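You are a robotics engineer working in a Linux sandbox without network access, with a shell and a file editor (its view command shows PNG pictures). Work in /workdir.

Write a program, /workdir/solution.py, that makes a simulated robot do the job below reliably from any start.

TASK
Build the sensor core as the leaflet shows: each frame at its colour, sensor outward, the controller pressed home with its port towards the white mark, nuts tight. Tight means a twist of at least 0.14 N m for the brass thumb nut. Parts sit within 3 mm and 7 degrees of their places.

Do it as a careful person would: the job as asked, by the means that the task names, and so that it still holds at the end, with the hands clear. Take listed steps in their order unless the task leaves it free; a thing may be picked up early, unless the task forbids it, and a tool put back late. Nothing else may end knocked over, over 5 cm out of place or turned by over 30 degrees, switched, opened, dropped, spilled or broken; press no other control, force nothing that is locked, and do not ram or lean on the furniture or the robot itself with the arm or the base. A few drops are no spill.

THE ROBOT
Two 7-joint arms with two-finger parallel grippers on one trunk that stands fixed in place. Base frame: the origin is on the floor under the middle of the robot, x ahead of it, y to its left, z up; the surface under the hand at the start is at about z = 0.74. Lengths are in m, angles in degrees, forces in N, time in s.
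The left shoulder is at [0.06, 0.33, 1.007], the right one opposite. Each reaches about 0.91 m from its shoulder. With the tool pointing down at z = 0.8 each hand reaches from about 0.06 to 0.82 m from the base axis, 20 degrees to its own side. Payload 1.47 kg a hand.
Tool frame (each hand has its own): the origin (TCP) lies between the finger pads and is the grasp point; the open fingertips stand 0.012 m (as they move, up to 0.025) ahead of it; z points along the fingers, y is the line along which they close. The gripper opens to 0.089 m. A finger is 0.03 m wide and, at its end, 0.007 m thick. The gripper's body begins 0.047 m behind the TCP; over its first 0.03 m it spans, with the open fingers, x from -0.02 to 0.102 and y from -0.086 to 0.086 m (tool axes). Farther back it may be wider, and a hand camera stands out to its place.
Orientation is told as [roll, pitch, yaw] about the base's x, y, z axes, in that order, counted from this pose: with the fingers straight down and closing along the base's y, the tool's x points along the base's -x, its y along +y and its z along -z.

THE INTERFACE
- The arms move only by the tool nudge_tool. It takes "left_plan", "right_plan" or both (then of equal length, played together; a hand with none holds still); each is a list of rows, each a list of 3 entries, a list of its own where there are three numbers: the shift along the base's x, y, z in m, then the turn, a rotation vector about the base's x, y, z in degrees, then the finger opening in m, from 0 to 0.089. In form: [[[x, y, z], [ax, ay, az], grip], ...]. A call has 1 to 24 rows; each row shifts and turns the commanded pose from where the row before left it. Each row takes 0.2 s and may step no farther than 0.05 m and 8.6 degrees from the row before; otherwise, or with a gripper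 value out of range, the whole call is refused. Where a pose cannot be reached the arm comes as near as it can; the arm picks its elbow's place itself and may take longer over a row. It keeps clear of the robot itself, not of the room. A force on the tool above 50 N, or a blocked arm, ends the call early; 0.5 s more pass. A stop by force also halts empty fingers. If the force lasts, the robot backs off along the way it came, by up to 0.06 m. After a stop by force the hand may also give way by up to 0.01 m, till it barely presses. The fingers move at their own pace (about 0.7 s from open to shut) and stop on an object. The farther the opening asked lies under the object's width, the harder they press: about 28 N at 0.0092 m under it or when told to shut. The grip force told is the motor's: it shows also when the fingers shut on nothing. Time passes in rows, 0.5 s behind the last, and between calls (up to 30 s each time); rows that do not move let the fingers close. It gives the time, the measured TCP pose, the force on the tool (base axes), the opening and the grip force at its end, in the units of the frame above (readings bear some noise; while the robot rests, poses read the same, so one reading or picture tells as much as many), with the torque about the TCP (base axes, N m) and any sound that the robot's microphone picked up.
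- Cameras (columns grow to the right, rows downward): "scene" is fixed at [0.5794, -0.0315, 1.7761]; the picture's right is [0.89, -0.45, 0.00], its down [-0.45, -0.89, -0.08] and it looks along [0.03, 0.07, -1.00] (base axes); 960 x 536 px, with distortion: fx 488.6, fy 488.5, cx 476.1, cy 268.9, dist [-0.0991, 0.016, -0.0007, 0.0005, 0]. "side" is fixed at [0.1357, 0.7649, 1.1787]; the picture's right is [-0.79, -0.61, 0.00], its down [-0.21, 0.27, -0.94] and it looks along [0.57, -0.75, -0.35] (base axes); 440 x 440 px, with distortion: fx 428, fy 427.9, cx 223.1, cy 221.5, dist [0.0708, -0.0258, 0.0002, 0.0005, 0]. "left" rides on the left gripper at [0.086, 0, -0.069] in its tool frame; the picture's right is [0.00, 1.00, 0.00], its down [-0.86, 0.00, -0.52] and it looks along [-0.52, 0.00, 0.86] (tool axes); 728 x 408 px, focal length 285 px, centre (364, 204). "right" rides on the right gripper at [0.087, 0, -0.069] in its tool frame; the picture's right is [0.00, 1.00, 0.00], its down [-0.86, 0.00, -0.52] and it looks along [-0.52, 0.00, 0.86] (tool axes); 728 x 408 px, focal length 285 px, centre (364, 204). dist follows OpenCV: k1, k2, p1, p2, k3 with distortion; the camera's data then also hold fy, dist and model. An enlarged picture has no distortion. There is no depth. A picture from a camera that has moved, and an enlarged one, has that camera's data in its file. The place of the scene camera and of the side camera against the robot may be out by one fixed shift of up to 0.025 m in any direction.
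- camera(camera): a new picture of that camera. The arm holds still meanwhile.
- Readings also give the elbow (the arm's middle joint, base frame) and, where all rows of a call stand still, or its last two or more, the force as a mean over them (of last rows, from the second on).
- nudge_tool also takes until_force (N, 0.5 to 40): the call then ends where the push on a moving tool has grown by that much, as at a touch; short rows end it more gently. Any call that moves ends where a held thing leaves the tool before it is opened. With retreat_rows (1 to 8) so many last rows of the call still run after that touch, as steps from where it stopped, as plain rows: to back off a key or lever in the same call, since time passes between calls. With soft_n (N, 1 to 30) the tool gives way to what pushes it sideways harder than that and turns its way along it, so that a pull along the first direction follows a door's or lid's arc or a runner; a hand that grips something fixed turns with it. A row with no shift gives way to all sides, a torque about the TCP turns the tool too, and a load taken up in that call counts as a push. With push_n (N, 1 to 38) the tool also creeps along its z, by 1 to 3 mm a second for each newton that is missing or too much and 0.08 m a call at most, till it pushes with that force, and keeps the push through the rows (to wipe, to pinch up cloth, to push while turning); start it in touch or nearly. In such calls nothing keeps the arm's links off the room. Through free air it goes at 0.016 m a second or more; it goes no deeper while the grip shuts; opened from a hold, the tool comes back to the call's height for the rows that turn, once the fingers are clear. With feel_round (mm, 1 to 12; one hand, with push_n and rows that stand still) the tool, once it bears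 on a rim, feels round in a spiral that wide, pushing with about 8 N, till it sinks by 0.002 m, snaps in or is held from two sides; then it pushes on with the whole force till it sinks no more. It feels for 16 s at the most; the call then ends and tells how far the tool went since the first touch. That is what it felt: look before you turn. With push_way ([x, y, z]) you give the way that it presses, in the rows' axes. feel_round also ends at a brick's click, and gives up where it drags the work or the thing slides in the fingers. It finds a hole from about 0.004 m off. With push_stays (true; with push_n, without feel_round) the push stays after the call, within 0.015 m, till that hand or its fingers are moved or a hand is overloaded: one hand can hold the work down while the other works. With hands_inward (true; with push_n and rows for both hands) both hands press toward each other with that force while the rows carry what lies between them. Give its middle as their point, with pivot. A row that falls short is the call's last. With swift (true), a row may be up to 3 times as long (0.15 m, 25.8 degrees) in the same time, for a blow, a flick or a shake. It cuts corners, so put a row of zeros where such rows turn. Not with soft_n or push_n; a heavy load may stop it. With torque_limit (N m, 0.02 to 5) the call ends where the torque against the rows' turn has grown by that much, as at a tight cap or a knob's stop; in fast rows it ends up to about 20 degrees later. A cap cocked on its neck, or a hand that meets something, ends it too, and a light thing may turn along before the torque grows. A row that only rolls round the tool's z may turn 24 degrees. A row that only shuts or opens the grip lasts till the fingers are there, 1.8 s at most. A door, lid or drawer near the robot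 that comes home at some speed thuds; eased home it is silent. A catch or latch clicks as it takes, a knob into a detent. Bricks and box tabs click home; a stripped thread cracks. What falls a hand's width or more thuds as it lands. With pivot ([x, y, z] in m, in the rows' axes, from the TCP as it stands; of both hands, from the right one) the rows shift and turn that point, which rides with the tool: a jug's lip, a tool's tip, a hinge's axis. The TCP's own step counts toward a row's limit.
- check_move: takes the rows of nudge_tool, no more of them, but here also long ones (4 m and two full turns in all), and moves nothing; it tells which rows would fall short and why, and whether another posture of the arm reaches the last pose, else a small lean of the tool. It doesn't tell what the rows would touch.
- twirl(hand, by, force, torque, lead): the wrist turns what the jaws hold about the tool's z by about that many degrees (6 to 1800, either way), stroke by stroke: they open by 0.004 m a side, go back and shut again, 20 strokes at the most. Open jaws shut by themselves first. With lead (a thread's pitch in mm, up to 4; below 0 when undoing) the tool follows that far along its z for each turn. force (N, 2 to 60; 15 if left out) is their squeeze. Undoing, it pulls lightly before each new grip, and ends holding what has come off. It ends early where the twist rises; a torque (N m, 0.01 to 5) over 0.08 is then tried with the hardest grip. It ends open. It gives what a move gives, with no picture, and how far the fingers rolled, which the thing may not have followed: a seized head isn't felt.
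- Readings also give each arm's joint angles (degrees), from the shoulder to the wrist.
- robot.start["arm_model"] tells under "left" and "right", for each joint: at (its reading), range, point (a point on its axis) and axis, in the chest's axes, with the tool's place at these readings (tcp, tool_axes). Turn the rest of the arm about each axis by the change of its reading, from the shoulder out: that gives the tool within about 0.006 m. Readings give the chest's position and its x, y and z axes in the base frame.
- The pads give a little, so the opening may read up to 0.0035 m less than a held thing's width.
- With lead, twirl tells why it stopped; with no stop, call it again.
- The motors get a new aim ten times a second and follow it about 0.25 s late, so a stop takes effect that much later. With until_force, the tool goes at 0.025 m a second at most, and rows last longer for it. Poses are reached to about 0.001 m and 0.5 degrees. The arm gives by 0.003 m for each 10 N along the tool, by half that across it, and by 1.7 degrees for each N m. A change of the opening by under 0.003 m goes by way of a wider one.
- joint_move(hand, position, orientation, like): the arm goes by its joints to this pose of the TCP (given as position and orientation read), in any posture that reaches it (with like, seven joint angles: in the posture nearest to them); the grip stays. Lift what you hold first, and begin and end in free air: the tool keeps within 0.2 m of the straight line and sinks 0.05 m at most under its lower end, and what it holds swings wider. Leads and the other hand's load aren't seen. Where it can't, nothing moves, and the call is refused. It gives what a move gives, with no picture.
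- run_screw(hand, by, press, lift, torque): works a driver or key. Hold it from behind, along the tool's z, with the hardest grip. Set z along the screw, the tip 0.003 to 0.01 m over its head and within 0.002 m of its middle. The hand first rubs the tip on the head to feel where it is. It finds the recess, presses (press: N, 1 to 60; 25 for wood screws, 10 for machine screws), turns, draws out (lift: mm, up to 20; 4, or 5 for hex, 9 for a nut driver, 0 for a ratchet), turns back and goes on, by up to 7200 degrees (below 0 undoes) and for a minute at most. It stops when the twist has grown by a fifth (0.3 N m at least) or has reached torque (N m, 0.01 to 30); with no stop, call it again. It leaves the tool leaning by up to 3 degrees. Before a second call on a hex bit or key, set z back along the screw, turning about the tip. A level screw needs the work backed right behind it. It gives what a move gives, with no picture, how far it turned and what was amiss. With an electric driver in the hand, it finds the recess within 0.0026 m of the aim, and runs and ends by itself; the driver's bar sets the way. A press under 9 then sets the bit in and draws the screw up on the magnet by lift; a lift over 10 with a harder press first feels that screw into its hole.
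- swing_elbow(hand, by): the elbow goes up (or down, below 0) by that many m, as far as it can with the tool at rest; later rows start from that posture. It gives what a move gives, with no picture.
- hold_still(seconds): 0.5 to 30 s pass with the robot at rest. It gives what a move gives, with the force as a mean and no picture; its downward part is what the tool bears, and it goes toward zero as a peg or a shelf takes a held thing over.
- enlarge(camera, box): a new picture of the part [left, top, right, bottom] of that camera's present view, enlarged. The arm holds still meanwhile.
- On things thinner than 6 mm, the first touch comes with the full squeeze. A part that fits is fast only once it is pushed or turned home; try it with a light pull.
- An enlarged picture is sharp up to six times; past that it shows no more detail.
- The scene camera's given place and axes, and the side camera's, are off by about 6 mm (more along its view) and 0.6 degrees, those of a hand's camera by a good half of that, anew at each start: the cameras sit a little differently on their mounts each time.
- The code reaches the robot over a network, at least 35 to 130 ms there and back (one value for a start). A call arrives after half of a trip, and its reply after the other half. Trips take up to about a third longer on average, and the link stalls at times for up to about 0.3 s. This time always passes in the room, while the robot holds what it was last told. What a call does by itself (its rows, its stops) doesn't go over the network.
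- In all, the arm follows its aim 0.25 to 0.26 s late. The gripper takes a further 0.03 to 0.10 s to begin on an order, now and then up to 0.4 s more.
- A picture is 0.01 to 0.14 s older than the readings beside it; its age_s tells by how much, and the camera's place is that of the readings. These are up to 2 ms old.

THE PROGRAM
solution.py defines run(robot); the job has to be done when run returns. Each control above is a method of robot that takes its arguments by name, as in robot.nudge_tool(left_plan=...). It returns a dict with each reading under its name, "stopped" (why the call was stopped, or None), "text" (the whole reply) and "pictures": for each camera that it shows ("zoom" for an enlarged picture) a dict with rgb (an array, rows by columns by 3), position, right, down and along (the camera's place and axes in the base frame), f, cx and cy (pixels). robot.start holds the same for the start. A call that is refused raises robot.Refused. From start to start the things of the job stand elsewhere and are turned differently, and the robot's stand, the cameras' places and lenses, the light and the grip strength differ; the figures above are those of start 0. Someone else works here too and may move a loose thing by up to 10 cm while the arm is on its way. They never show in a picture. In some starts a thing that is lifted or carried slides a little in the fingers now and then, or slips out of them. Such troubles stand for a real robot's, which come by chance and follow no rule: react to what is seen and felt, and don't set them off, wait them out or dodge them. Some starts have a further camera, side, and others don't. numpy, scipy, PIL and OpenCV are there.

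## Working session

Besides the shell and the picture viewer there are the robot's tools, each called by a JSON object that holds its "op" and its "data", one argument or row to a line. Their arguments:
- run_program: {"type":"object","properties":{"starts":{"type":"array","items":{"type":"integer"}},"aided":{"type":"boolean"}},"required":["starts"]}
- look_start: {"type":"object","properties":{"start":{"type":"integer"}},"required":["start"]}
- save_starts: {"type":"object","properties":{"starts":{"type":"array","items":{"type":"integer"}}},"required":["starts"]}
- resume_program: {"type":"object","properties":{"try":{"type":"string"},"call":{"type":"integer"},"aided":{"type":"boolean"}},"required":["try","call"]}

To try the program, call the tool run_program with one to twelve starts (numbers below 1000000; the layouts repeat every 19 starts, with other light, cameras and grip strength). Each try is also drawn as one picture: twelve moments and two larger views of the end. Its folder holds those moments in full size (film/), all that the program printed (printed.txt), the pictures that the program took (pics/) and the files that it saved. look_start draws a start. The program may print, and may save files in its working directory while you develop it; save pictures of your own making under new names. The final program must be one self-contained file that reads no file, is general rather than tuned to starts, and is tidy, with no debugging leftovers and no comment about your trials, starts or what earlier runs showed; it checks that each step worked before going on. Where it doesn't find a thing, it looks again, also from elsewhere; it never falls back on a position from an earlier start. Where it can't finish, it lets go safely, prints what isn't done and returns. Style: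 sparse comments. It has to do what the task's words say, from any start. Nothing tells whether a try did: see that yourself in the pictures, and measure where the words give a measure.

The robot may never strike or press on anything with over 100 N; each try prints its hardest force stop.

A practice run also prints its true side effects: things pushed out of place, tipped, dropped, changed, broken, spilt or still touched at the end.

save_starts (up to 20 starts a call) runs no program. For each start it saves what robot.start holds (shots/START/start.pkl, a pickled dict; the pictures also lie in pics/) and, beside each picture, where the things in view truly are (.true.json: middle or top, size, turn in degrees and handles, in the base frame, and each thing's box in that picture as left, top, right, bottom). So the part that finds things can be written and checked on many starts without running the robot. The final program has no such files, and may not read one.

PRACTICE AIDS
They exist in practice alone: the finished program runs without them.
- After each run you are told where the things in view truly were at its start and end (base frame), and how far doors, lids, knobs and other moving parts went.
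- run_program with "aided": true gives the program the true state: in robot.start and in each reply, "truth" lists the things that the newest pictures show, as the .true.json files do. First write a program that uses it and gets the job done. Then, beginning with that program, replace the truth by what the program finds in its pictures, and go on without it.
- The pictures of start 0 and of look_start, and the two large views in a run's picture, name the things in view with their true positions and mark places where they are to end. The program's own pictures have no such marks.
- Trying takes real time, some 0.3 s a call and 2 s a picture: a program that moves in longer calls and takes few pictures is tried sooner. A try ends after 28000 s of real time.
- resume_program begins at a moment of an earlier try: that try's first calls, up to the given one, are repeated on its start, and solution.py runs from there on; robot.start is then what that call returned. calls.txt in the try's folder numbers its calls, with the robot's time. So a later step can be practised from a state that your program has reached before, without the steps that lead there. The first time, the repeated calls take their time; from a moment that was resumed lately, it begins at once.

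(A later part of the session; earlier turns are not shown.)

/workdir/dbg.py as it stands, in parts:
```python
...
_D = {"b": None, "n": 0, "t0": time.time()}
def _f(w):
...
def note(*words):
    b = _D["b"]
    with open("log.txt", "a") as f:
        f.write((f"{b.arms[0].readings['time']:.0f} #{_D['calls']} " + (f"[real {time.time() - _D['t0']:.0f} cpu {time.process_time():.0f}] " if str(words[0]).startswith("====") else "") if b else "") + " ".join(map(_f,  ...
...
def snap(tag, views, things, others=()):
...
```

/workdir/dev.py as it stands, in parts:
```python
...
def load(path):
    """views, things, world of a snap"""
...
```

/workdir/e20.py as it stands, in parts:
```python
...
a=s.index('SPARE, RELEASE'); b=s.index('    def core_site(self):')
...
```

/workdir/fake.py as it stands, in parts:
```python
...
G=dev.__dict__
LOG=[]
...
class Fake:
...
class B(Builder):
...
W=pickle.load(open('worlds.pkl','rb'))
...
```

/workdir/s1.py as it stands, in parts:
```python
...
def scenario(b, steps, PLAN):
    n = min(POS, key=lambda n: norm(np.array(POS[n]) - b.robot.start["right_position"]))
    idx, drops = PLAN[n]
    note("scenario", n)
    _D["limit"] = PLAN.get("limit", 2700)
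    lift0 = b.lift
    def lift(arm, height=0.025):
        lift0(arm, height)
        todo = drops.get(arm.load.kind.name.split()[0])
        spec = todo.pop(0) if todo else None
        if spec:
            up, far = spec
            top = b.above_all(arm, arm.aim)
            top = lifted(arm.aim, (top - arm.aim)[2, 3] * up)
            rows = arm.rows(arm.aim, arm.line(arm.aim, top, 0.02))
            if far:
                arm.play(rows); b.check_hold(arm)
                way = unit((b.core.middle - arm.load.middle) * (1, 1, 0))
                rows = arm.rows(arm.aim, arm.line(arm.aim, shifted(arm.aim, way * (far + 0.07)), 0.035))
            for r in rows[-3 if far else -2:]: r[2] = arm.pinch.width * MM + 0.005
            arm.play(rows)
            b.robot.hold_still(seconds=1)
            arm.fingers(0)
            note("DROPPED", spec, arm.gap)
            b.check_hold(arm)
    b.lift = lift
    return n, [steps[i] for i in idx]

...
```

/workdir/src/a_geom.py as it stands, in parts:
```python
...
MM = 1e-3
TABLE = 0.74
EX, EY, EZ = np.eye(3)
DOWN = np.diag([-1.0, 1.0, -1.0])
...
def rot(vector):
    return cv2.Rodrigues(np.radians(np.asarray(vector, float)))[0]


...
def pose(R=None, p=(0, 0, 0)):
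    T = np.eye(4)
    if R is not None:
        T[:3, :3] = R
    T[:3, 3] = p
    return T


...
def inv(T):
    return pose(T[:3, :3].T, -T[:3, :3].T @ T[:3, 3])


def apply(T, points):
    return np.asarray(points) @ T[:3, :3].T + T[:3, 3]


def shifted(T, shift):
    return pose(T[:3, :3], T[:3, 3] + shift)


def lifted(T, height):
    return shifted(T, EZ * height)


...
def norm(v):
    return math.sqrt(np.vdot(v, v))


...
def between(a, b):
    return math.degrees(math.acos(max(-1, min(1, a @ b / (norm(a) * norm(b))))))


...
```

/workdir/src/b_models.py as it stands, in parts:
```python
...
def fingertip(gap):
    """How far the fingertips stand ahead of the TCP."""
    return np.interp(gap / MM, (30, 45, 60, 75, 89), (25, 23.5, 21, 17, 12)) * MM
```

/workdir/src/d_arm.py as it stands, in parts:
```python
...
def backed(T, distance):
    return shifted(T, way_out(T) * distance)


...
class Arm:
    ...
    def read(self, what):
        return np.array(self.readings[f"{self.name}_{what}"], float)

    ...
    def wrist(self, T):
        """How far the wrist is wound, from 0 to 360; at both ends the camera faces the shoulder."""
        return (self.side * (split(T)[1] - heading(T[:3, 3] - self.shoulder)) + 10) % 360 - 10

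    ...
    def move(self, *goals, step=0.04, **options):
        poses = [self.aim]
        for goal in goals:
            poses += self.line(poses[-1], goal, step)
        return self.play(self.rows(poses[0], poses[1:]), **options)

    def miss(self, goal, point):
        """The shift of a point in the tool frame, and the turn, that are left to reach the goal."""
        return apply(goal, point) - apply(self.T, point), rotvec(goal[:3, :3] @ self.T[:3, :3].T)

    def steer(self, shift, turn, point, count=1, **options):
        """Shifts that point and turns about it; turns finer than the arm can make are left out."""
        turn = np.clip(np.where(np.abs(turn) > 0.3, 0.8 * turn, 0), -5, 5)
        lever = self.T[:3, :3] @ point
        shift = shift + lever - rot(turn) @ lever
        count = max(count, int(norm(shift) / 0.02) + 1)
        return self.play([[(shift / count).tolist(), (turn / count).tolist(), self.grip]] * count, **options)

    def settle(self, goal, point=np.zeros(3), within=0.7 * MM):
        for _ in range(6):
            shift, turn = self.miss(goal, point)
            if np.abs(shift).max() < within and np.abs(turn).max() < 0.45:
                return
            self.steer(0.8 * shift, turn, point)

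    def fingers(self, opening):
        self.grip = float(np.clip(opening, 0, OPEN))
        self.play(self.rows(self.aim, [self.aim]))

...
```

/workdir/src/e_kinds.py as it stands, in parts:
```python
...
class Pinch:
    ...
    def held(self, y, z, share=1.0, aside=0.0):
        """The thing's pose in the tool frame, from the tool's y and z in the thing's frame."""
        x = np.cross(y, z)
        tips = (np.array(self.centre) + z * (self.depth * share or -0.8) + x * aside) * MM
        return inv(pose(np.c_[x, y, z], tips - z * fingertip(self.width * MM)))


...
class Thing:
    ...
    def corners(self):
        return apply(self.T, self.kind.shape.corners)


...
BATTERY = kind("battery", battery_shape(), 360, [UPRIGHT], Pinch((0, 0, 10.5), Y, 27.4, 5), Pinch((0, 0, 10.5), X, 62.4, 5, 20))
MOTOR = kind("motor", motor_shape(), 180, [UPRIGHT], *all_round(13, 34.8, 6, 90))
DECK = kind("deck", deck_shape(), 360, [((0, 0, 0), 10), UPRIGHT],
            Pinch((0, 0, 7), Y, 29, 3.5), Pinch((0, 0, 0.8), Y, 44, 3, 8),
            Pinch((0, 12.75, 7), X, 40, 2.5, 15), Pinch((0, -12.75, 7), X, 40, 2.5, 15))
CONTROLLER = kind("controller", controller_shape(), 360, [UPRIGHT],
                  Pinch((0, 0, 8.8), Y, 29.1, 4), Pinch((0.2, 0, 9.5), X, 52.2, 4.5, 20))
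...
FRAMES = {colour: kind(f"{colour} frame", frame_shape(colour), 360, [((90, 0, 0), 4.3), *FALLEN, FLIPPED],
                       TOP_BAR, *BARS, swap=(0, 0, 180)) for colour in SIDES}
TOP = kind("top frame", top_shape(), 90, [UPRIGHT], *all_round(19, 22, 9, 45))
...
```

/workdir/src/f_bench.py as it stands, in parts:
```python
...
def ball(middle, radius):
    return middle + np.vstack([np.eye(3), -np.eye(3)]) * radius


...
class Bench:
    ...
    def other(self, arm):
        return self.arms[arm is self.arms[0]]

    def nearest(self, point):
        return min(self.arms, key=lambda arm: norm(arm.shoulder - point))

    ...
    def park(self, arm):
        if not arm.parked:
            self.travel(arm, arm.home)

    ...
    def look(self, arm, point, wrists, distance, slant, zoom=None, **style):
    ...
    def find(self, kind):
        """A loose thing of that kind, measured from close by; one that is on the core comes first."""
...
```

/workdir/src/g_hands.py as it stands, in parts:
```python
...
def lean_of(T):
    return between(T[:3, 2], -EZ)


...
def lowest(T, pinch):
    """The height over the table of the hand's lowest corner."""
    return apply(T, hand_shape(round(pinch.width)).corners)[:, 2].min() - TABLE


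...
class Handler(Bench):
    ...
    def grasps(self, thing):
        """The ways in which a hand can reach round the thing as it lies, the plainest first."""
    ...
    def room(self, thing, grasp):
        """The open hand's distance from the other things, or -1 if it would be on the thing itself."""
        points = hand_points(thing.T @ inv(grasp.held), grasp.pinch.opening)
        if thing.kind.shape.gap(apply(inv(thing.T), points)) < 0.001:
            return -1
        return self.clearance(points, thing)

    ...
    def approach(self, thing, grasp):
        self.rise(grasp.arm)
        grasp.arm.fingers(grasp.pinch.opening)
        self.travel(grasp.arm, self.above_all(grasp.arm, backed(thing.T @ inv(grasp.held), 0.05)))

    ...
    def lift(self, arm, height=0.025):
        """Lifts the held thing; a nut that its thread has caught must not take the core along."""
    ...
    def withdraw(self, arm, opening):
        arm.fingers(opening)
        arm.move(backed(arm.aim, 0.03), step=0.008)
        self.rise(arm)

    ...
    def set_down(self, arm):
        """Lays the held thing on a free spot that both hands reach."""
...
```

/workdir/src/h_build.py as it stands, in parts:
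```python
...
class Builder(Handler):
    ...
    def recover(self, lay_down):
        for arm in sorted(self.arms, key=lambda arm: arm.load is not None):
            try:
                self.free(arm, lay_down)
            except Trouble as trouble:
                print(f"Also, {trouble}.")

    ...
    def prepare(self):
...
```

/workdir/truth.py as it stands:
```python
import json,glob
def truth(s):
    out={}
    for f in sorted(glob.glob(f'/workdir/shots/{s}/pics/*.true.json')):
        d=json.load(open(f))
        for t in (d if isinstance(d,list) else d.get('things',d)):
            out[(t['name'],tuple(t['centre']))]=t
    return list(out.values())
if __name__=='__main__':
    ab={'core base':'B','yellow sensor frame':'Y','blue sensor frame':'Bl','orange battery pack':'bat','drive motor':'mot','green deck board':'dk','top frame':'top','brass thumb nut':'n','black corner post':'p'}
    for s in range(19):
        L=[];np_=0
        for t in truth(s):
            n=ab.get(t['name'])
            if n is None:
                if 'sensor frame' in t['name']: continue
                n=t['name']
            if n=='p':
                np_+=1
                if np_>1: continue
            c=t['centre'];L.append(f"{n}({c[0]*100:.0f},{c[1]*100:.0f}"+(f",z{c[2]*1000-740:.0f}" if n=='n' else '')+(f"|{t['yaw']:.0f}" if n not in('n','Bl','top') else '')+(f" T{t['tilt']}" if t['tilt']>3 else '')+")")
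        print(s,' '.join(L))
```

```bash
cd /workdir && grep -v -E "^\S+ \S+   (feel|slide|off)" runs/019_start7/log.txt | awk '/step post/{p=1} p' | cut -c1-220 | head -60; cat dev.py
```

```text
124 #75 [real 253 cpu 29] ==== step post
133 #78   snap k007_wide
138 #81 located <post (660.8,-202.9,747.3|-0.3 t0.2) s0.88> from [<post (660.6,-202.5,748.0|-1.4) s0.81>] was <post (654.9,-207.7,748.0|0.1) s0.60>
138 #81   snap k008_close
138 #81 grasp right 13 0 w17.8 (660.8,-202.8,832.3|89.7 t180.0)
142 #85 before pick 0.879 [0.21 0.13 -0.00]
142 #85   snap k009_pick
148 #88 at grasp [-0.00 -0.00 -0.00] [-0.00 0.00 -0.11] [0.00 -0.40 -0.20]
149 #89 gripped 17.9 [-0.20 0.20 -0.10]
151 #90 lifted 17.9 [-0.40 -0.50 -0.50]
165 #99 core 0.73 (568.8,0.3,740.0|-91.4) [-0.04 0.25 -0.00]
165 #99 in hand 0.65 [-0.67 -0.00 0.06] [-0.08 -0.01 0.04]
165 #99   snap k010_held
191 #124 core 0.68 (569.0,0.4,740.0|-91.2) [0.22 0.12 -0.00]
191 #124 confirm 0.67 (615.2,-47.6,747.5|-90.4 t0.3)
191 #124   snap k011_confirm
191 #124 [real 370 cpu 33] ==== step post
202 #128   snap k012_wide
206 #131 located <post (661.3,-250.9,747.2|-0.4 t0.2) s0.87> from [<post (660.7,-250.3,748.0|0.6) s0.80>] was <post (660.7,-250.3,748.0|1.9) s0.60>
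206 #131   snap k013_close
206 #131 grasp right 15 0 w17.8 (661.2,-251.0,832.2|-90.4 t180.0)
212 #135 before pick 0.905 [-0.19 0.37 0.00]
212 #135   snap k014_pick
218 #139 at grasp [0.00 0.00 0.00] [0.10 -0.00 0.02] [-0.20 -0.10 0.30]
219 #140 gripped 17.8 [0.20 0.50 -0.30]
221 #141 lifted 17.8 [0.60 0.10 -0.60]
235 #149 core 0.67 (569.0,0.3,740.0|-91.2) [-0.02 -0.11 -0.00]
235 #149 in hand 0.6 [0.86 -0.03 -1.1] [-0.06 -0.48 -0.24]
235 #149   snap k015_held
261 #174 core 0.67 (568.9,0.2,740.0|-91.2) [-0.07 -0.11 -0.00]
261 #174 confirm 0.71 (617.4,45.7,747.4|178.8 t0.2)
261 #174   snap k016_confirm
261 #174 [real 489 cpu 36] ==== step post
270 #178   snap k017_wide
274 #181 located <post (660.9,-299.1,747.1|0.1 t0.1) s0.88> from [<post (660.6,-298.6,748.0|0.4) s0.81>] was <post (660.4,-298.7,748.0|0.7) s0.60>
274 #181   snap k018_close
274 #181 grasp right 12 0 w17.8 (660.9,-299.1,832.1|0.1 t180.0)
278 #185 before pick 0.85 [0.10 0.20 0.00]
278 #185   snap k019_pick
284 #188 at grasp [-0.00 -0.00 -0.00] [-0.10 -0.20 -0.17] [0.00 0.20 -0.40]
285 #189 gripped 18 [0.30 -0.30 0.30]
286 #190 lifted 18 [0.00 0.40 -0.80]
288 #192 SOUND heard: thud [stopped text time chest position chest axes heard truth pictures]
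290 #193 SOUND stopped in row 1 (right hand): the held thing left the tool; the commanded pose is now the measured one [stopped text time chest position chest axes stopped in row 1 (right hand) truth pictures]
291 #193 stop right stopped in row 1 (right hand): the held thing left the tool; the commanded pose is now the measured one [0.70 0.30 0.40]
291 #193 short [0.38 -0.12 -5.6] [-0.00 -0.10 -0.13] [39.8 25.8 -0.60 84.7 0.20 69.7 -49.7] 131 0.555 stopped in row 1 (right hand): the held thing left the tool; the commanded pose is now the measured one
291 #193 TROUBLE the post slipped out of the fingers
299 #199   snap k020_wide
306 #202 located <post (461.8,-99.1,748.5|108.5 t89.6) s0.87> from [<post (461.5,-99.0,748.9|108.3 t90.0) s0.86> <post (526.1,-71.3,748.0|97.2) s0.42> <post (520.6,-69.8,740.0|107.1) s0.41>] was <post (591.6,-124.6,740.0
306 #202   snap k021_close
306 #202 TROUBLE the post cannot be gripped where it lies
322 #208   snap k022_wide
327 #211 located <post (461.7,-99.0,748.5|108.2 t90.1) s0.80> from [<post (461.8,-98.7,748.8|107.9 t90.0) s0.73>] was <post (461.8,-99.1,748.8|108.5 t90.0) s0.87>
327 #211   snap k023_close
327 #211 TROUBLE the post cannot be gripped where it lies
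344 #217   snap k024_wide
348 #220 located <post (461.8,-99.2,748.5|108.3 t90.0) s0.79> from [<post (462.0,-99.1,748.5|108.1 t90.1) s0.73>] was <post (461.7,-99.0,748.5|108.2 t90.1) s0.80>
348 #220   snap k025_close
348 #220 TROUBLE the post cannot be gripped where it lies
367 #226   snap k026_wide
import glob,pickle,inspect,time
for f in sorted(glob.glob('/workdir/src/[a-y]_*.py')): exec(compile(open(f).read(),f,'exec'))
exec(open('/workdir/dbg.py').read())
def note(*w): print(*map(_f,w))
def snap(*a): pass
np.set_printoptions(suppress=True,linewidth=170,precision=3)
def given(pic,off=0):
    u,_,vt=np.linalg.svd(np.array([pic['right'],pic['down'],pic['along']]).T)
    return pose(u@vt,np.array(pic['position'])-off)
def draw(view,items,crop=True,scale=1,hiders=(),size=None):
    im=(255*(view.rgb[...,::-1]/255.)**.7).astype(np.uint8);us=[]
    for sh,T in items:
        _,u,n,_=view.outline(sh,T,hiders);us.append(u)
    U=np.vstack(us) if us else np.zeros((0,2))
    x0=y0=0
    if crop and len(U):
        x0,y0=np.maximum(U.min(0)-25,0).astype(int);x1,y1=(U.max(0)+25).astype(int);im=im[y0:y1,x0:x1]
    if size: scale=min(size[0]/im.shape[1],size[1]/im.shape[0])
    im=cv2.resize(im,None,fx=scale,fy=scale,interpolation=cv2.INTER_CUBIC)
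    for p in U: cv2.circle(im,tuple((((p-[x0,y0])*scale-.5)*16).astype(int)),16,(255,0,255),-1,cv2.LINE_AA,4)
    return im
def tile(ims,out,cols):
    h=max(i.shape[0] for i in ims);w=max(i.shape[1] for i in ims)
    M=np.zeros((((len(ims)+cols-1)//cols)*h,cols*w,3),np.uint8)
    for k,i in enumerate(ims): M[(k//cols)*h:(k//cols)*h+i.shape[0],(k%cols)*w:(k%cols)*w+i.shape[1]]=i
    cv2.imwrite(out,M)
def show(T): return f"{np.round(T[:3,3]*1e3,2)} yaw {heading(T[:3,0]):.2f} z {np.round(T[:3,2],3)}"
def dims(builder,sets,free,reaches=(1.2,.8,.5,.4,.3),**fixed):
    """sets: list of [T,views,play]; fits named dimensions"""
    par={k:v.default for k,v in inspect.signature(builder).parameters.items()};par.update(fixed);p0=dict(par)
    for reach in np.array(reaches)*MM:
        sh=builder(**par);D=[(builder(**{**par,k:par[k]+1e-4}).table[:,:3]-sh.table[:,:3])/1e-4 for k in free]
        rows=[];ns=len(sets)
        for i,(T,views,play) in enumerate(sets):
            for v in views:
                P,N,o,w=v.match(sh,T,reach);loc=apply(inv(T),P)
                ix=((loc[:,None]-sh.table[None,:,:3])**2).sum(-1).argmin(1)
                J=np.zeros((len(P),6*ns));J[:,6*i:6*i+6]=twist_rows(P,N,T[:3,3],np.eye(3))
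                rows.append(np.c_[J,np.array([((d[ix]@T[:3,:3].T)*N).sum(1) for d in D]).T,o,w])
        rows=np.vstack(rows)
        st=np.r_[np.concatenate([1/(np.array(s[2],float)*[MM,MM,MM,1,1,1])**2 for s in sets]),np.ones(len(free))*.25]
        x=robust_solve(rows[:,:-2],rows[:,-2],rows[:,-1],reach,st,np.r_[np.zeros(6*ns),[par[k]-p0[k] for k in free]])
        for i,s in enumerate(sets): s[0]=twisted(s[0],x[6*i:6*i+6],s[0][:3,3],np.eye(3))
        for k,d in zip(free,x[6*ns:]): par[k]+=d
    print(builder.__name__,{k:round(float(par[k]),2) for k in free})
    return builder(**par),par
def V(d): return View(d,d['camera'].copy())
def multi(pairs,views,reaches=(5,3,2,1.2,.8,.5)):
    """mount calibration from several level things"""
    n=len(pairs);st=1/np.array([0.02,0.02,0.002,0.5,0.5,10]*n+[.005]*3+[.6]*3)**2
    g=[v.camera for v in views];x=np.zeros(6*n+6);now=[T for _,T in pairs]
    for reach in np.array(reaches)*MM:
        rows=[]
        for i,(sh,T) in enumerate(pairs):
            for v in views:
                P,N,o,w=v.match(sh,now[i],reach,[(pairs[j][0],now[j]) for j in range(n) if j!=i])
                J=np.zeros((len(P),6*n));J[:,6*i:6*i+6]=twist_rows(P,N,T[:3,3],np.eye(3))
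                rows.append(np.c_[J,-twist_rows(P,N,v.eye,v.camera[:3,:3]),o,w])
        rows=np.vstack(rows);x=x+robust_solve(rows[:,:-2],rows[:,-2],rows[:,-1],reach,st,x)
        now=[twisted(T,x[6*i:6*i+6],T[:3,3],np.eye(3)) for i,(_,T) in enumerate(pairs)];m=pose(rot(x[-3:]),x[-6:-3])
        for v,c in zip(views,g): v.camera=c@m
    return m,now
from truth import truth
def scene_view(s):
    p=pickle.load(open(f'/workdir/shots/{s}/start.pkl','rb'))['pictures']['scene']
    K=np.array([[p['f'],0,p['cx']-.5],[0,p.get('fy',p['f']),p['cy']-.5],[0,0,1]])
    K2=np.array([[2*p['f'],0,2*p['cx']-.5],[0,2*p['f'],2*p['cy']-.5],[0,0,1]]);h,w=p['rgb'].shape[:2]
    m=cv2.initUndistortRectifyMap(K,np.array(p.get('dist',[0]*5),float),None,K2,(2*w,2*h),cv2.CV_32FC1)
    return View(dict(rgb=cv2.remap(p['rgb'],*m,cv2.INTER_CUBIC),f=2*p['f'],cx=2*p['cx'],cy=2*p['cy']),given(p))
def true_pose(t):
    c=np.array(t['centre'])*1e3;n=t['name']
    if 'sensor' in n: return n.split()[0],at(*c,t['yaw'])@pose(rot(EX*90))
    k={'core base':'base','black corner post':'post','orange battery pack':'battery','drive motor':'motor','green deck board':'deck','top frame':'top','brass thumb nut':'nut'}[n]
    return k,at(c[0],c[1],t['foot_top_z'][0]*1e3,t['yaw'])
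def load(path):
    """views, things, world of a snap"""
    d=pickle.load(open(path,'rb'));views=[]
    for v in d['views']:
        hid=[]
        for solids,T in v['hiders']:
            s=Shape();s.solids=solids;hid.append((s,T))
        views.append(View(dict(rgb=cv2.imdecode(v['jpg'],1),f=v['f'],cx=v['cx'],cy=v['cy']),v['camera'],hid))
    K={k.name:k for k in [BASE,BATTERY,MOTOR,DECK,CONTROLLER,POSTS,TOP,NUT,STAND,RACK,*FRAMES.values()]}
    return views,[Thing(K[n],T) for n,T in d['things']],[Thing(K[n],T,0.6,m,s) for n,T,s,m in d['world']]
import json
def pic(path):
    d=json.load(open(path.replace('.png','.json')));d['rgb']=cv2.imread(path)[...,::-1].copy()
    return View(d,given(d))
def anchor(view,shape,T,hiders=()):
    """corrects a view's camera so that the shape is at T"""
    _,P,_,_=None,None,None,None
    mid=apply(T,shape.middle)
    f=sweep(shape,[turned(T,EZ*a,mid) for a in(-2,0,2)],[view],grid(.03,.0015),.0015,hiders,keep=3)
    s,P=max((fit(shape,P,[view],(9,9,9,2,2,2),hiders=hiders,reaches=(2.5,1.6,1,.6,.4,.3)) for _,P in f),key=lambda f:f[0])
    view.camera=T@inv(P)@view.camera
    return s
def ortho(view,T,x0,x1,y0,y1,z,ppm=12):
    x,y=np.meshgrid(np.arange(x0,x1,1/ppm),np.arange(y1,y0,-1/ppm))
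    u=view.project(apply(T,np.stack([x,y,np.full_like(x,z)],-1)*MM))
    im=cv2.remap(view.rgb,(u-.5).astype(np.float32),None,cv2.INTER_CUBIC)
    im=(255*(im[...,::-1]/255.)**.55).astype(np.uint8)
    for a in range(int(np.ceil(x0/5))*5,int(x1),5):
        c=int((a-x0)*ppm);cv2.line(im,(c,0),(c,8),(0,255,255));cv2.putText(im,str(a),(c-8,20),0,.35,(0,255,255))
    for a in range(int(np.ceil(y0/5))*5,int(y1),5):
        c=int((y1-a)*ppm);cv2.line(im,(0,c),(8,c),(0,255,255));cv2.putText(im,str(a),(10,c+4),0,.35,(0,255,255))
    return im
```

```bash
cd /workdir && cat fake.py | head -120; cat > t28.py <<'E'
exec(open('/workdir/dev.py').read())
import sys
views,things,world=load('runs/019_start7/k021_close.pkl')
for t in world: print(_f(t), t.seated)
im=cv2.imread('runs/019_start7/k020_wide.jpg'); cv2.imwrite('v/a.jpg',im)
E
python3 t28.py
```

```text
import sys,dev
from dev import *
from dev import _f
G=dev.__dict__
LOG=[]
G['note']=lambda *w: LOG.append(' '.join(map(_f,w)))
G['keep']=lambda *a,**k: None
K={k.name:k for k in [BASE,BATTERY,MOTOR,DECK,CONTROLLER,POSTS,TOP,NUT,STAND,RACK,*FRAMES.values()]}
class Fake:
    class Refused(Exception): pass
    def __init__(s,n):
        s.start=pickle.load(open(f'shots/{n}/start.pkl','rb'));s.t=0;s.calls=0;s.minroom=1;s.j7=0;s.sag=0;s.swings=0;s.near=9
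    def put(s,a,T,q):
        r=a.readings;r[a.name+'_position']=T[:3,3];r[a.name+'_orientation']=Rotation.from_matrix(T[:3,:3]@DOWN).as_euler('xyz',degrees=True);r[a.name+'_joint angles']=q
        r[a.name+'_ft_force']=[0,0,0]
    def check(s,a,q):
        if a.side<0 and s.swings>6: s.minroom=min(s.minroom,a.elbow_room(q))
        s.j7=max(s.j7,abs(q[6]))
    def joint_move(s,hand,position,orientation,like):
        a=s.b.arms[hand=='right'];q0=a.read('joint angles');q=np.array(like);s.calls+=1;s.swings+=1
        T=pose(Rotation.from_euler('xyz',orientation,degrees=True).as_matrix()@DOWN,position)
        s.t+=.8+max(np.abs(q-q0).max()/50,norm(T[:3,3]-a.T[:3,3])/.25)
        o=s.b.other(a)
        for x in np.linspace(q0,q,12):
            s.check(a,x);P=a.linkage.forward(x)[0];s.sag=max(s.sag,s.b.above_all(a,P)[2,3]-P[2,3])
            s.near=min(s.near,np.linalg.norm(footprint(P)[:,None]-footprint(o.T),axis=-1).min())
        s.put(a,T,q);return dict(stopped=None)
    def nudge_tool(s,left_plan=None,right_plan=None,until_force=None):
        a=s.b.arms[left_plan is None];T=a.aim;q=a.read('joint angles');s.calls+=1;s.t+=.6
        for sh,tu,g in left_plan or right_plan:
            T=pose(rot(tu)@T[:3,:3],T[:3,3]+sh);s.t+=max(.2,norm(sh)/.025 if until_force else 0)
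            for _ in range(3):
                P,pts,ax=a.linkage.forward(q);e=np.r_[T[:3,3]-P[:3,3],np.radians(rotvec(T[:3,:3]@P[:3,:3].T))]
                J=np.c_[np.cross(ax,P[:3,3]-pts),ax].T;q=q+np.degrees(J.T@np.linalg.solve(J@J.T+1e-5*np.eye(6),e))
            s.check(a,q)
        a.readings[a.name+'_finger_gap']=g if g>0 else s.width
        s.put(a,T,q);return dict(stopped=None)
    def twirl(s,**k): s.t+=160;return dict(stopped='torque asked for')
Arm.view=lambda s,p=None,*h:(setattr(s.robot,'t',s.robot.t+.7),View(s.lens,np.eye(4)))[1]
G['fit']=lambda shape,T,*a,**k:(.9,T)
G['refined']=lambda kind,T,*a,**k:Thing(kind,T,.8)
G['search']=lambda *a,**k:[]
G['sweep']=lambda shape,poses,*a,**k:[(1,poses[len(poses)//2])]
G['tint']=lambda *a,**k:.8
G['agreement']=lambda *a,**k:.8
G['calibrate']=lambda shape,T,v:(np.eye(4),T)
G['judged']=lambda kind,T,*a,**k:Thing(kind,T,.8)
G['resolved']=lambda g,*a:(1,g)
G['oriented']=lambda t,*a:t
G['faced']=lambda k,T,*a:T
G['judged']=lambda kind,T,*a,**k:Thing(kind,T,.8,edges=.8)
class B(Builder):
    def survey(s):
        for a in s.arms: s.park(a)
        s.things=[Thing(K[n],T,.8,True) for n,T in s.world];s.core=s.loose(BASE)[0];s.core.seated=True
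    def sort_frames(s):
        m=np.mean([t.middle for t in s.things if t.kind in FRAMES.values()],0)
        for w in ((45,60),(110,90,300)): s.look(s.nearest(m),m,w,.34,36)
    def pick(s,thing,grasp):
        s.robot.width=grasp.pinch.width*MM;super().pick(thing,grasp)
        T=grasp.arm.T;s.picks.append(f"{thing.kind.name[:3]}:{grasp.arm.name[0]}"+(f"{grasp.cost:.0f}" if grasp.cost else ''))
    def lower(s,arm,goal):
        t=arm.load;super().lower(arm,goal);s.picks[-1]+='*'
        rest=min(t.kind.stable,key=lambda r:t.kind.tipped(t.T,r));up=t.T[:3,:3]@rest[2,:3];s.picks[-1]+=f"({lean_of(goal):.0f},{t.kind.tipped(t.T,rest):.0f})"
        if t.kind is NUT and abs(rest[2,2])<.1: up=unit(EZ-t.T[:3,2]*t.T[2,2])
        t.T=turned(t.T,unit(np.cross(up,EZ))*between(up,EZ),t.middle);t.T=lifted(t.T,TABLE-t.corners[:,2].min())
    def insert(s,arm,step,seat):
        arm.move(s.home(step,seat)@inv(arm.held),step=.005);s.robot.t+=12
        if step.kind is NUT: return s.tighten(arm,step,[(1800,15)])
        s.release(arm)
    def press(s,arm,home): s.robot.t+=20
def simulate(n,world=None,steps=None):
    r=Fake(n);b=B(r);r.b=b;b.world=world or W[n];b.picks=[];LOG.clear();t0=time.time()
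    try:
        b.prepare()
        for st in steps or STEPS:
            if st.kind is NUT and not b.loose(NUT): break
            b.persist(b.attempt,st,tries=5)
        b.finish()
    except Lost as e: print('LOST',e,st.kind.name if 'st' in dir() else '')
    print(n,f"t={r.t:.0f} calls={r.calls} swings={r.swings} room={r.minroom*1e3:.0f} j7={r.j7:.0f} sag={r.sag*1e3:.0f} near={r.near:.2f} cpu={time.time()-t0:.0f}",' '.join(b.picks),flush=True)
    return b
W=pickle.load(open('worlds.pkl','rb'))
for n in (1,6,8,9,14,15): W[n]=W[n][:-1]
if __name__=='__main__':
    for n in map(int,sys.argv[1:]): simulate(n)
<base (568.9,0.2,740.0|-91.2) s0.60> True
<rack (555.4,205.2,740.0|2.0) s0.60> False
<stand (637.5,-274.6,740.0|0.1) s0.60> False
<top frame (738.7,249.4,740.0|64.8) s0.60> False
<deck (816.9,-282.8,750.0|-67.9) s0.60> False
<battery (590.1,-473.2,740.0|-94.6) s0.60> False
<motor (756.1,-170.6,740.0|82.3) s0.60> False
<controller (828.6,-64.0,740.0|-176.0) s0.60> False
<nut (478.2,-219.3,740.0|-0.0) s0.60> False
<nut (589.6,-261.4,740.0|-0.1) s0.60> False
<nut (565.1,-114.9,740.0|1.9) s0.60> False
<nut (479.2,-124.9,740.0|2.0) s0.60> False
<post (615.1,-47.9,747.5|-90.4 t0.3) s0.60> True
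<post (617.4,45.7,747.4|178.8 t0.2) s0.60> True
<post (591.6,-124.6,740.0|0.2 t0.1) s0.60> False
<post (660.8,-346.4,748.0|3.1) s0.60> False
<blue frame (557.8,138.2,785.7|-178.1 t88.9) s0.60> False
<green frame (556.3,182.4,785.9|-178.0 t88.6) s0.60> False
<red frame (554.9,226.3,785.9|-177.9 t88.8) s0.60> False
<yellow frame (553.3,270.8,785.6|-178.0 t89.0) s0.60> False
```

View /workdir/v/a.jpg

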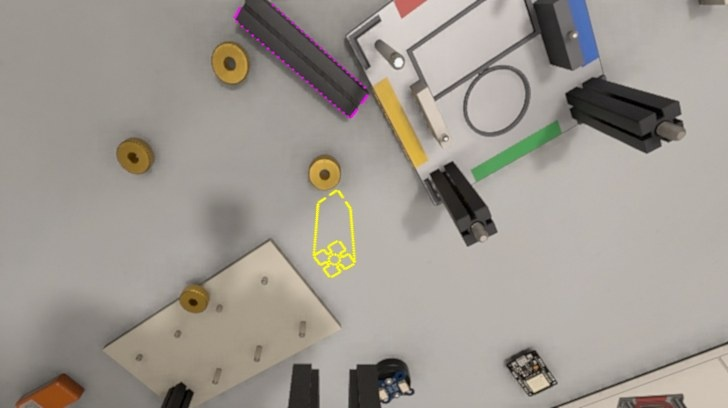

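```bash
cd /workdir && cat > s2.py <<'E'

POS = {0: [0.3783, -0.1016, 1.0829], 1: [0.3774, -0.2674, 1.0797], 2: [0.4326, -0.1648, 1.0305], 3: [0.4464, -0.1217, 0.9914], 4: [0.3786, -0.1, 1.0736], 5: [0.4907, -0.0722, 0.9842], 6: [0.4316, -0.2712, 1.0768], 7: [0.4094, -0.216, 1.033], 8: [0.4382, -0.1489, 1.0552], 9: [0.4347, -0.1597, 1.0672], 10: [0.4216, -0.1912, 1.0773], 11: [0.4203, -0.1941, 1.015], 12: [0.4048, -0.2242, 1.0818], 13: [0.4411, -0.1397, 1.0079], 14: [0.4561, -0.0787, 0.9839], 15: [0.4406, -0.142, 1.0468], 16: [0.354, -0.2979, 1.0928], 17: [0.447, -0.1198, 0.9979], 18: [0.4138, -0.2074, 1.0508]}
def put(b, arm, lean, fall):
    def laying(grasp, thing, step=None):
        T = pose(rot(lean) @ DOWN); part = T @ grasp.held
        low = apply(part, thing.kind.shape.corners)[:, 2].min()
        f = max(fall, low + 0.0015 - TABLE - lowest(T, grasp.pinch))
        return 0, shifted(T, (*-apply(part, thing.kind.shape.middle)[:2], TABLE + f - low))
    b.laying = laying
    b.set_down(arm)
    del b.laying

def thin(b, variants):
    kind = FRAMES["blue"]
    thing = b.find(kind)
    g = next(g for g in b.grasps(thing) if b.room(thing, g) > 0.003)
    b.pick(thing, g); b.lift(g.arm)
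    lean = max((EX * 60, EX * -60), key=lambda l: (rot(l) @ DOWN @ g.arm.held[:3, :3])[2, 2])
    put(b, g.arm, lean, 0)
    for lean, press, close in variants:
        try:
            thing = b.find(kind)
            gs = [g for g in b.grasps(thing) if not g.pinch.depth and abs(lean_of(thing.T @ inv(g.held)) - lean) < 2.5 and b.room(thing, g) > 0.003]
            g = min(gs, key=lambda g: g.cost + (g.arm.parked) * 3 + abs(g.arm.wrist(thing.T @ inv(g.held)) - 120) / 100)
            arm = g.arm
            b.park(b.other(arm)); b.approach(thing, g)
            goal, tips = thing.T @ inv(g.held), EZ * fingertip(0.0083)
            arm.move(backed(goal, 0.008), step=0.02)
            arm.settle(backed(goal, 0.004), tips)
            tare = arm.force
            for _ in range(16):
                shift, turn = arm.miss(goal, tips)
                f = (arm.force - tare)[2]
                if f > press: break
                arm.steer(0.7 * shift * (1, 1, 0) * (f < 1.5) - EZ * 0.001, turn, tips)
            z0, f0 = arm.T[2, 3], (arm.force - tare)
            arm.fingers(close * MM)
            note("THIN", lean, press, close, "tilt", thing, "z", z0 * 1e3, f0, "->", arm.T[2, 3] * 1e3, arm.force - tare, "gap", arm.gap * 1e3, arm.read("grip_force"))
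            if arm.gap > 0.0072:
                arm.move(lifted(arm.aim, 0.012), step=0.003)
                note("THIN  up", arm.gap * 1e3, arm.read("grip_force"))
                arm.fingers(0.003)
                note("THIN  3", arm.gap * 1e3, arm.read("grip_force"))
                arm.fingers(0)
                note("THIN  0", arm.gap * 1e3, arm.read("grip_force"))
                arm.move(lifted(arm.aim, -0.008), step=0.003)
            else:
                arm.move(lifted(arm.aim, 0.006), step=0.003)
            b.withdraw(arm, 0.017)
        except (Trouble, ValueError) as e:
            note("TROUBLE", e); b.recover(lambda t: True)

def flips(b, plan):
    for kind, axis, pick, lay, fall in plan:
        try:
            thing = b.find(kind)
            gs = [g for g in b.grasps(thing) if abs(np.dot(g.pinch.across, axis)) > 0.9]
            def total(g):
                part = rot(EY * lay) @ DOWN @ g.held[:3, :3]
                return between(part[:, 2], EZ)
            g = next(g for g in sorted(gs, key=lambda g: abs(total(g) - pick) + g.cost / 10) if b.room(thing, g) > 0.003)
            note("FLIP", kind.name, total(g))
            b.pick(thing, g); b.lift(g.arm)
            put(b, g.arm, EY * lay, fall)
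            point = thing.middle * (1, 1, 0) + EZ * (TABLE + 0.01)
            arm = b.nearest(point)
            views = [b.look(arm, point, (55, 40, 75), 0.3, 24, ball(point, 0.14)), b.look(arm, point, (140, 120, 300), 0.26, 24, ball(point, 0.075))]
            snap("flip", views, [], [])
            views = [b.look(arm, point, w, 0.22, 45, ball(point, 0.06)) for w in ((230, 250, 210), (310, 290, 40))]
            snap("flipb", views, [], [])
            thing.T = lifted(thing.T, TABLE - thing.corners[:, 2].min())
        except (Trouble, StopIteration) as e:
            note("TROUBLE", e); b.recover(lambda t: True)

def only(b, steps):
    n = min(POS, key=lambda n: norm(np.array(POS[n]) - b.robot.start["right_position"]))
    _D["limit"] = 1500
    V = [(0, 6, 0), (0, 6, 6), (10, 3, 0), (0, 14, 6), (21, 3, 6), (10, 6, 6), (0, 14, 0), (0, 2, 6), (21, 3, 0)]
    if n in (0, 1, 4, 10):
        k = 2 * (0, 1, 4, 10).index(n)
        thin(b, V[k:] + V[:k])
    F = {3: [(BATTERY, X, 90, 55, 0.0), (MOTOR, X, 90, 55, 0), (CONTROLLER, X, 90, 60, 0), (DECK, Y, 120, 65, 0.0), (TOP, X, 110, 65, 0)],
         5: [(BATTERY, Y, 125, 70, 0.01), (MOTOR, Y, 125, 70, 0.01), (DECK, X, 100, 70, 0.0), (CONTROLLER, Y, 125, 70, 0), (TOP, Y, 125, 70, 0.01)],
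         6: [(TOP, X, 125, 70, 0.0), (CONTROLLER, X, 125, 70, 0.01), (MOTOR, Y, 90, 60, 0.03), (BATTERY, X, 125, 70, 0.03), (DECK, X, 70, 50, 0.0)],
         8: [(CONTROLLER, X, 75, 50, 0.0), (DECK, Y, 125, 70, 0.02), (MOTOR, X, 125, 70, 0.03), (TOP, X, 100, 60, 0.03), (BATTERY, Y, 90, 60, 0.0)]}
    if n in F:
        flips(b, F[n])
    return []
E
./mk s2.py; cat > t29.py <<'E'
import fake
from fake import *
src=open('s2.py').read()
exec(src, fake.G)
G['snap']=lambda *a,**k:None
for n in (0,3,5,6,8):
    r=Fake(n);b=B(r);r.b=b;b.world=W[n];b.picks=[];LOG.clear()
    b.prepare()
    if n==0:
        G['thin'](b,[(10,3,0)])
    else: G['only'](b,[])
    print(n,r.t,r.calls,[l for l in LOG if l.startswith(('FLIP','TROU','THIN'))])
E
python3 t29.py
```

```text
0 162.39970644550434 84 ['THIN 10 3 0 tilt <blue frame (360.0,200.0,741.0|-23.4) s0.80> z 755 [0.00 0.00 0.00] -> 755 [0.00 0.00 0.00] gap 2 [0.00]']
3 369.8288534593695 147 ['FLIP battery 70', 'FLIP motor 91', 'FLIP controller 88', 'FLIP deck 110', 'FLIP top frame 86']
5 397.26874803889984 163 ['FLIP battery 115', 'FLIP motor 70', 'FLIP deck 98', 'FLIP controller 115', 'FLIP top frame 85']
6 419.1085120011116 164 ['FLIP top frame 115', 'FLIP controller 98', 'FLIP motor 81', 'FLIP battery 106', 'FLIP deck 55']
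8 365.32721420292086 149 ['FLIP controller 71', 'FLIP deck 115', 'FLIP motor 106', 'FLIP top frame 81', 'FLIP battery 88']
```

```bash
cd /workdir && ./mk s2.py && tail -5 solution.py && ls runs | tail -3
```

```text
         6: [(TOP, X, 125, 70, 0.0), (CONTROLLER, X, 125, 70, 0.01), (MOTOR, Y, 90, 60, 0.03), (BATTERY, X, 125, 70, 0.03), (DECK, X, 70, 50, 0.0)],
         8: [(CONTROLLER, X, 75, 50, 0.0), (DECK, Y, 125, 70, 0.02), (MOTOR, X, 125, 70, 0.03), (TOP, X, 100, 60, 0.03), (BATTERY, Y, 90, 60, 0.0)]}
    if n in F:
        flips(b, F[n])
    return []
019_start6
019_start7
019_start8
```

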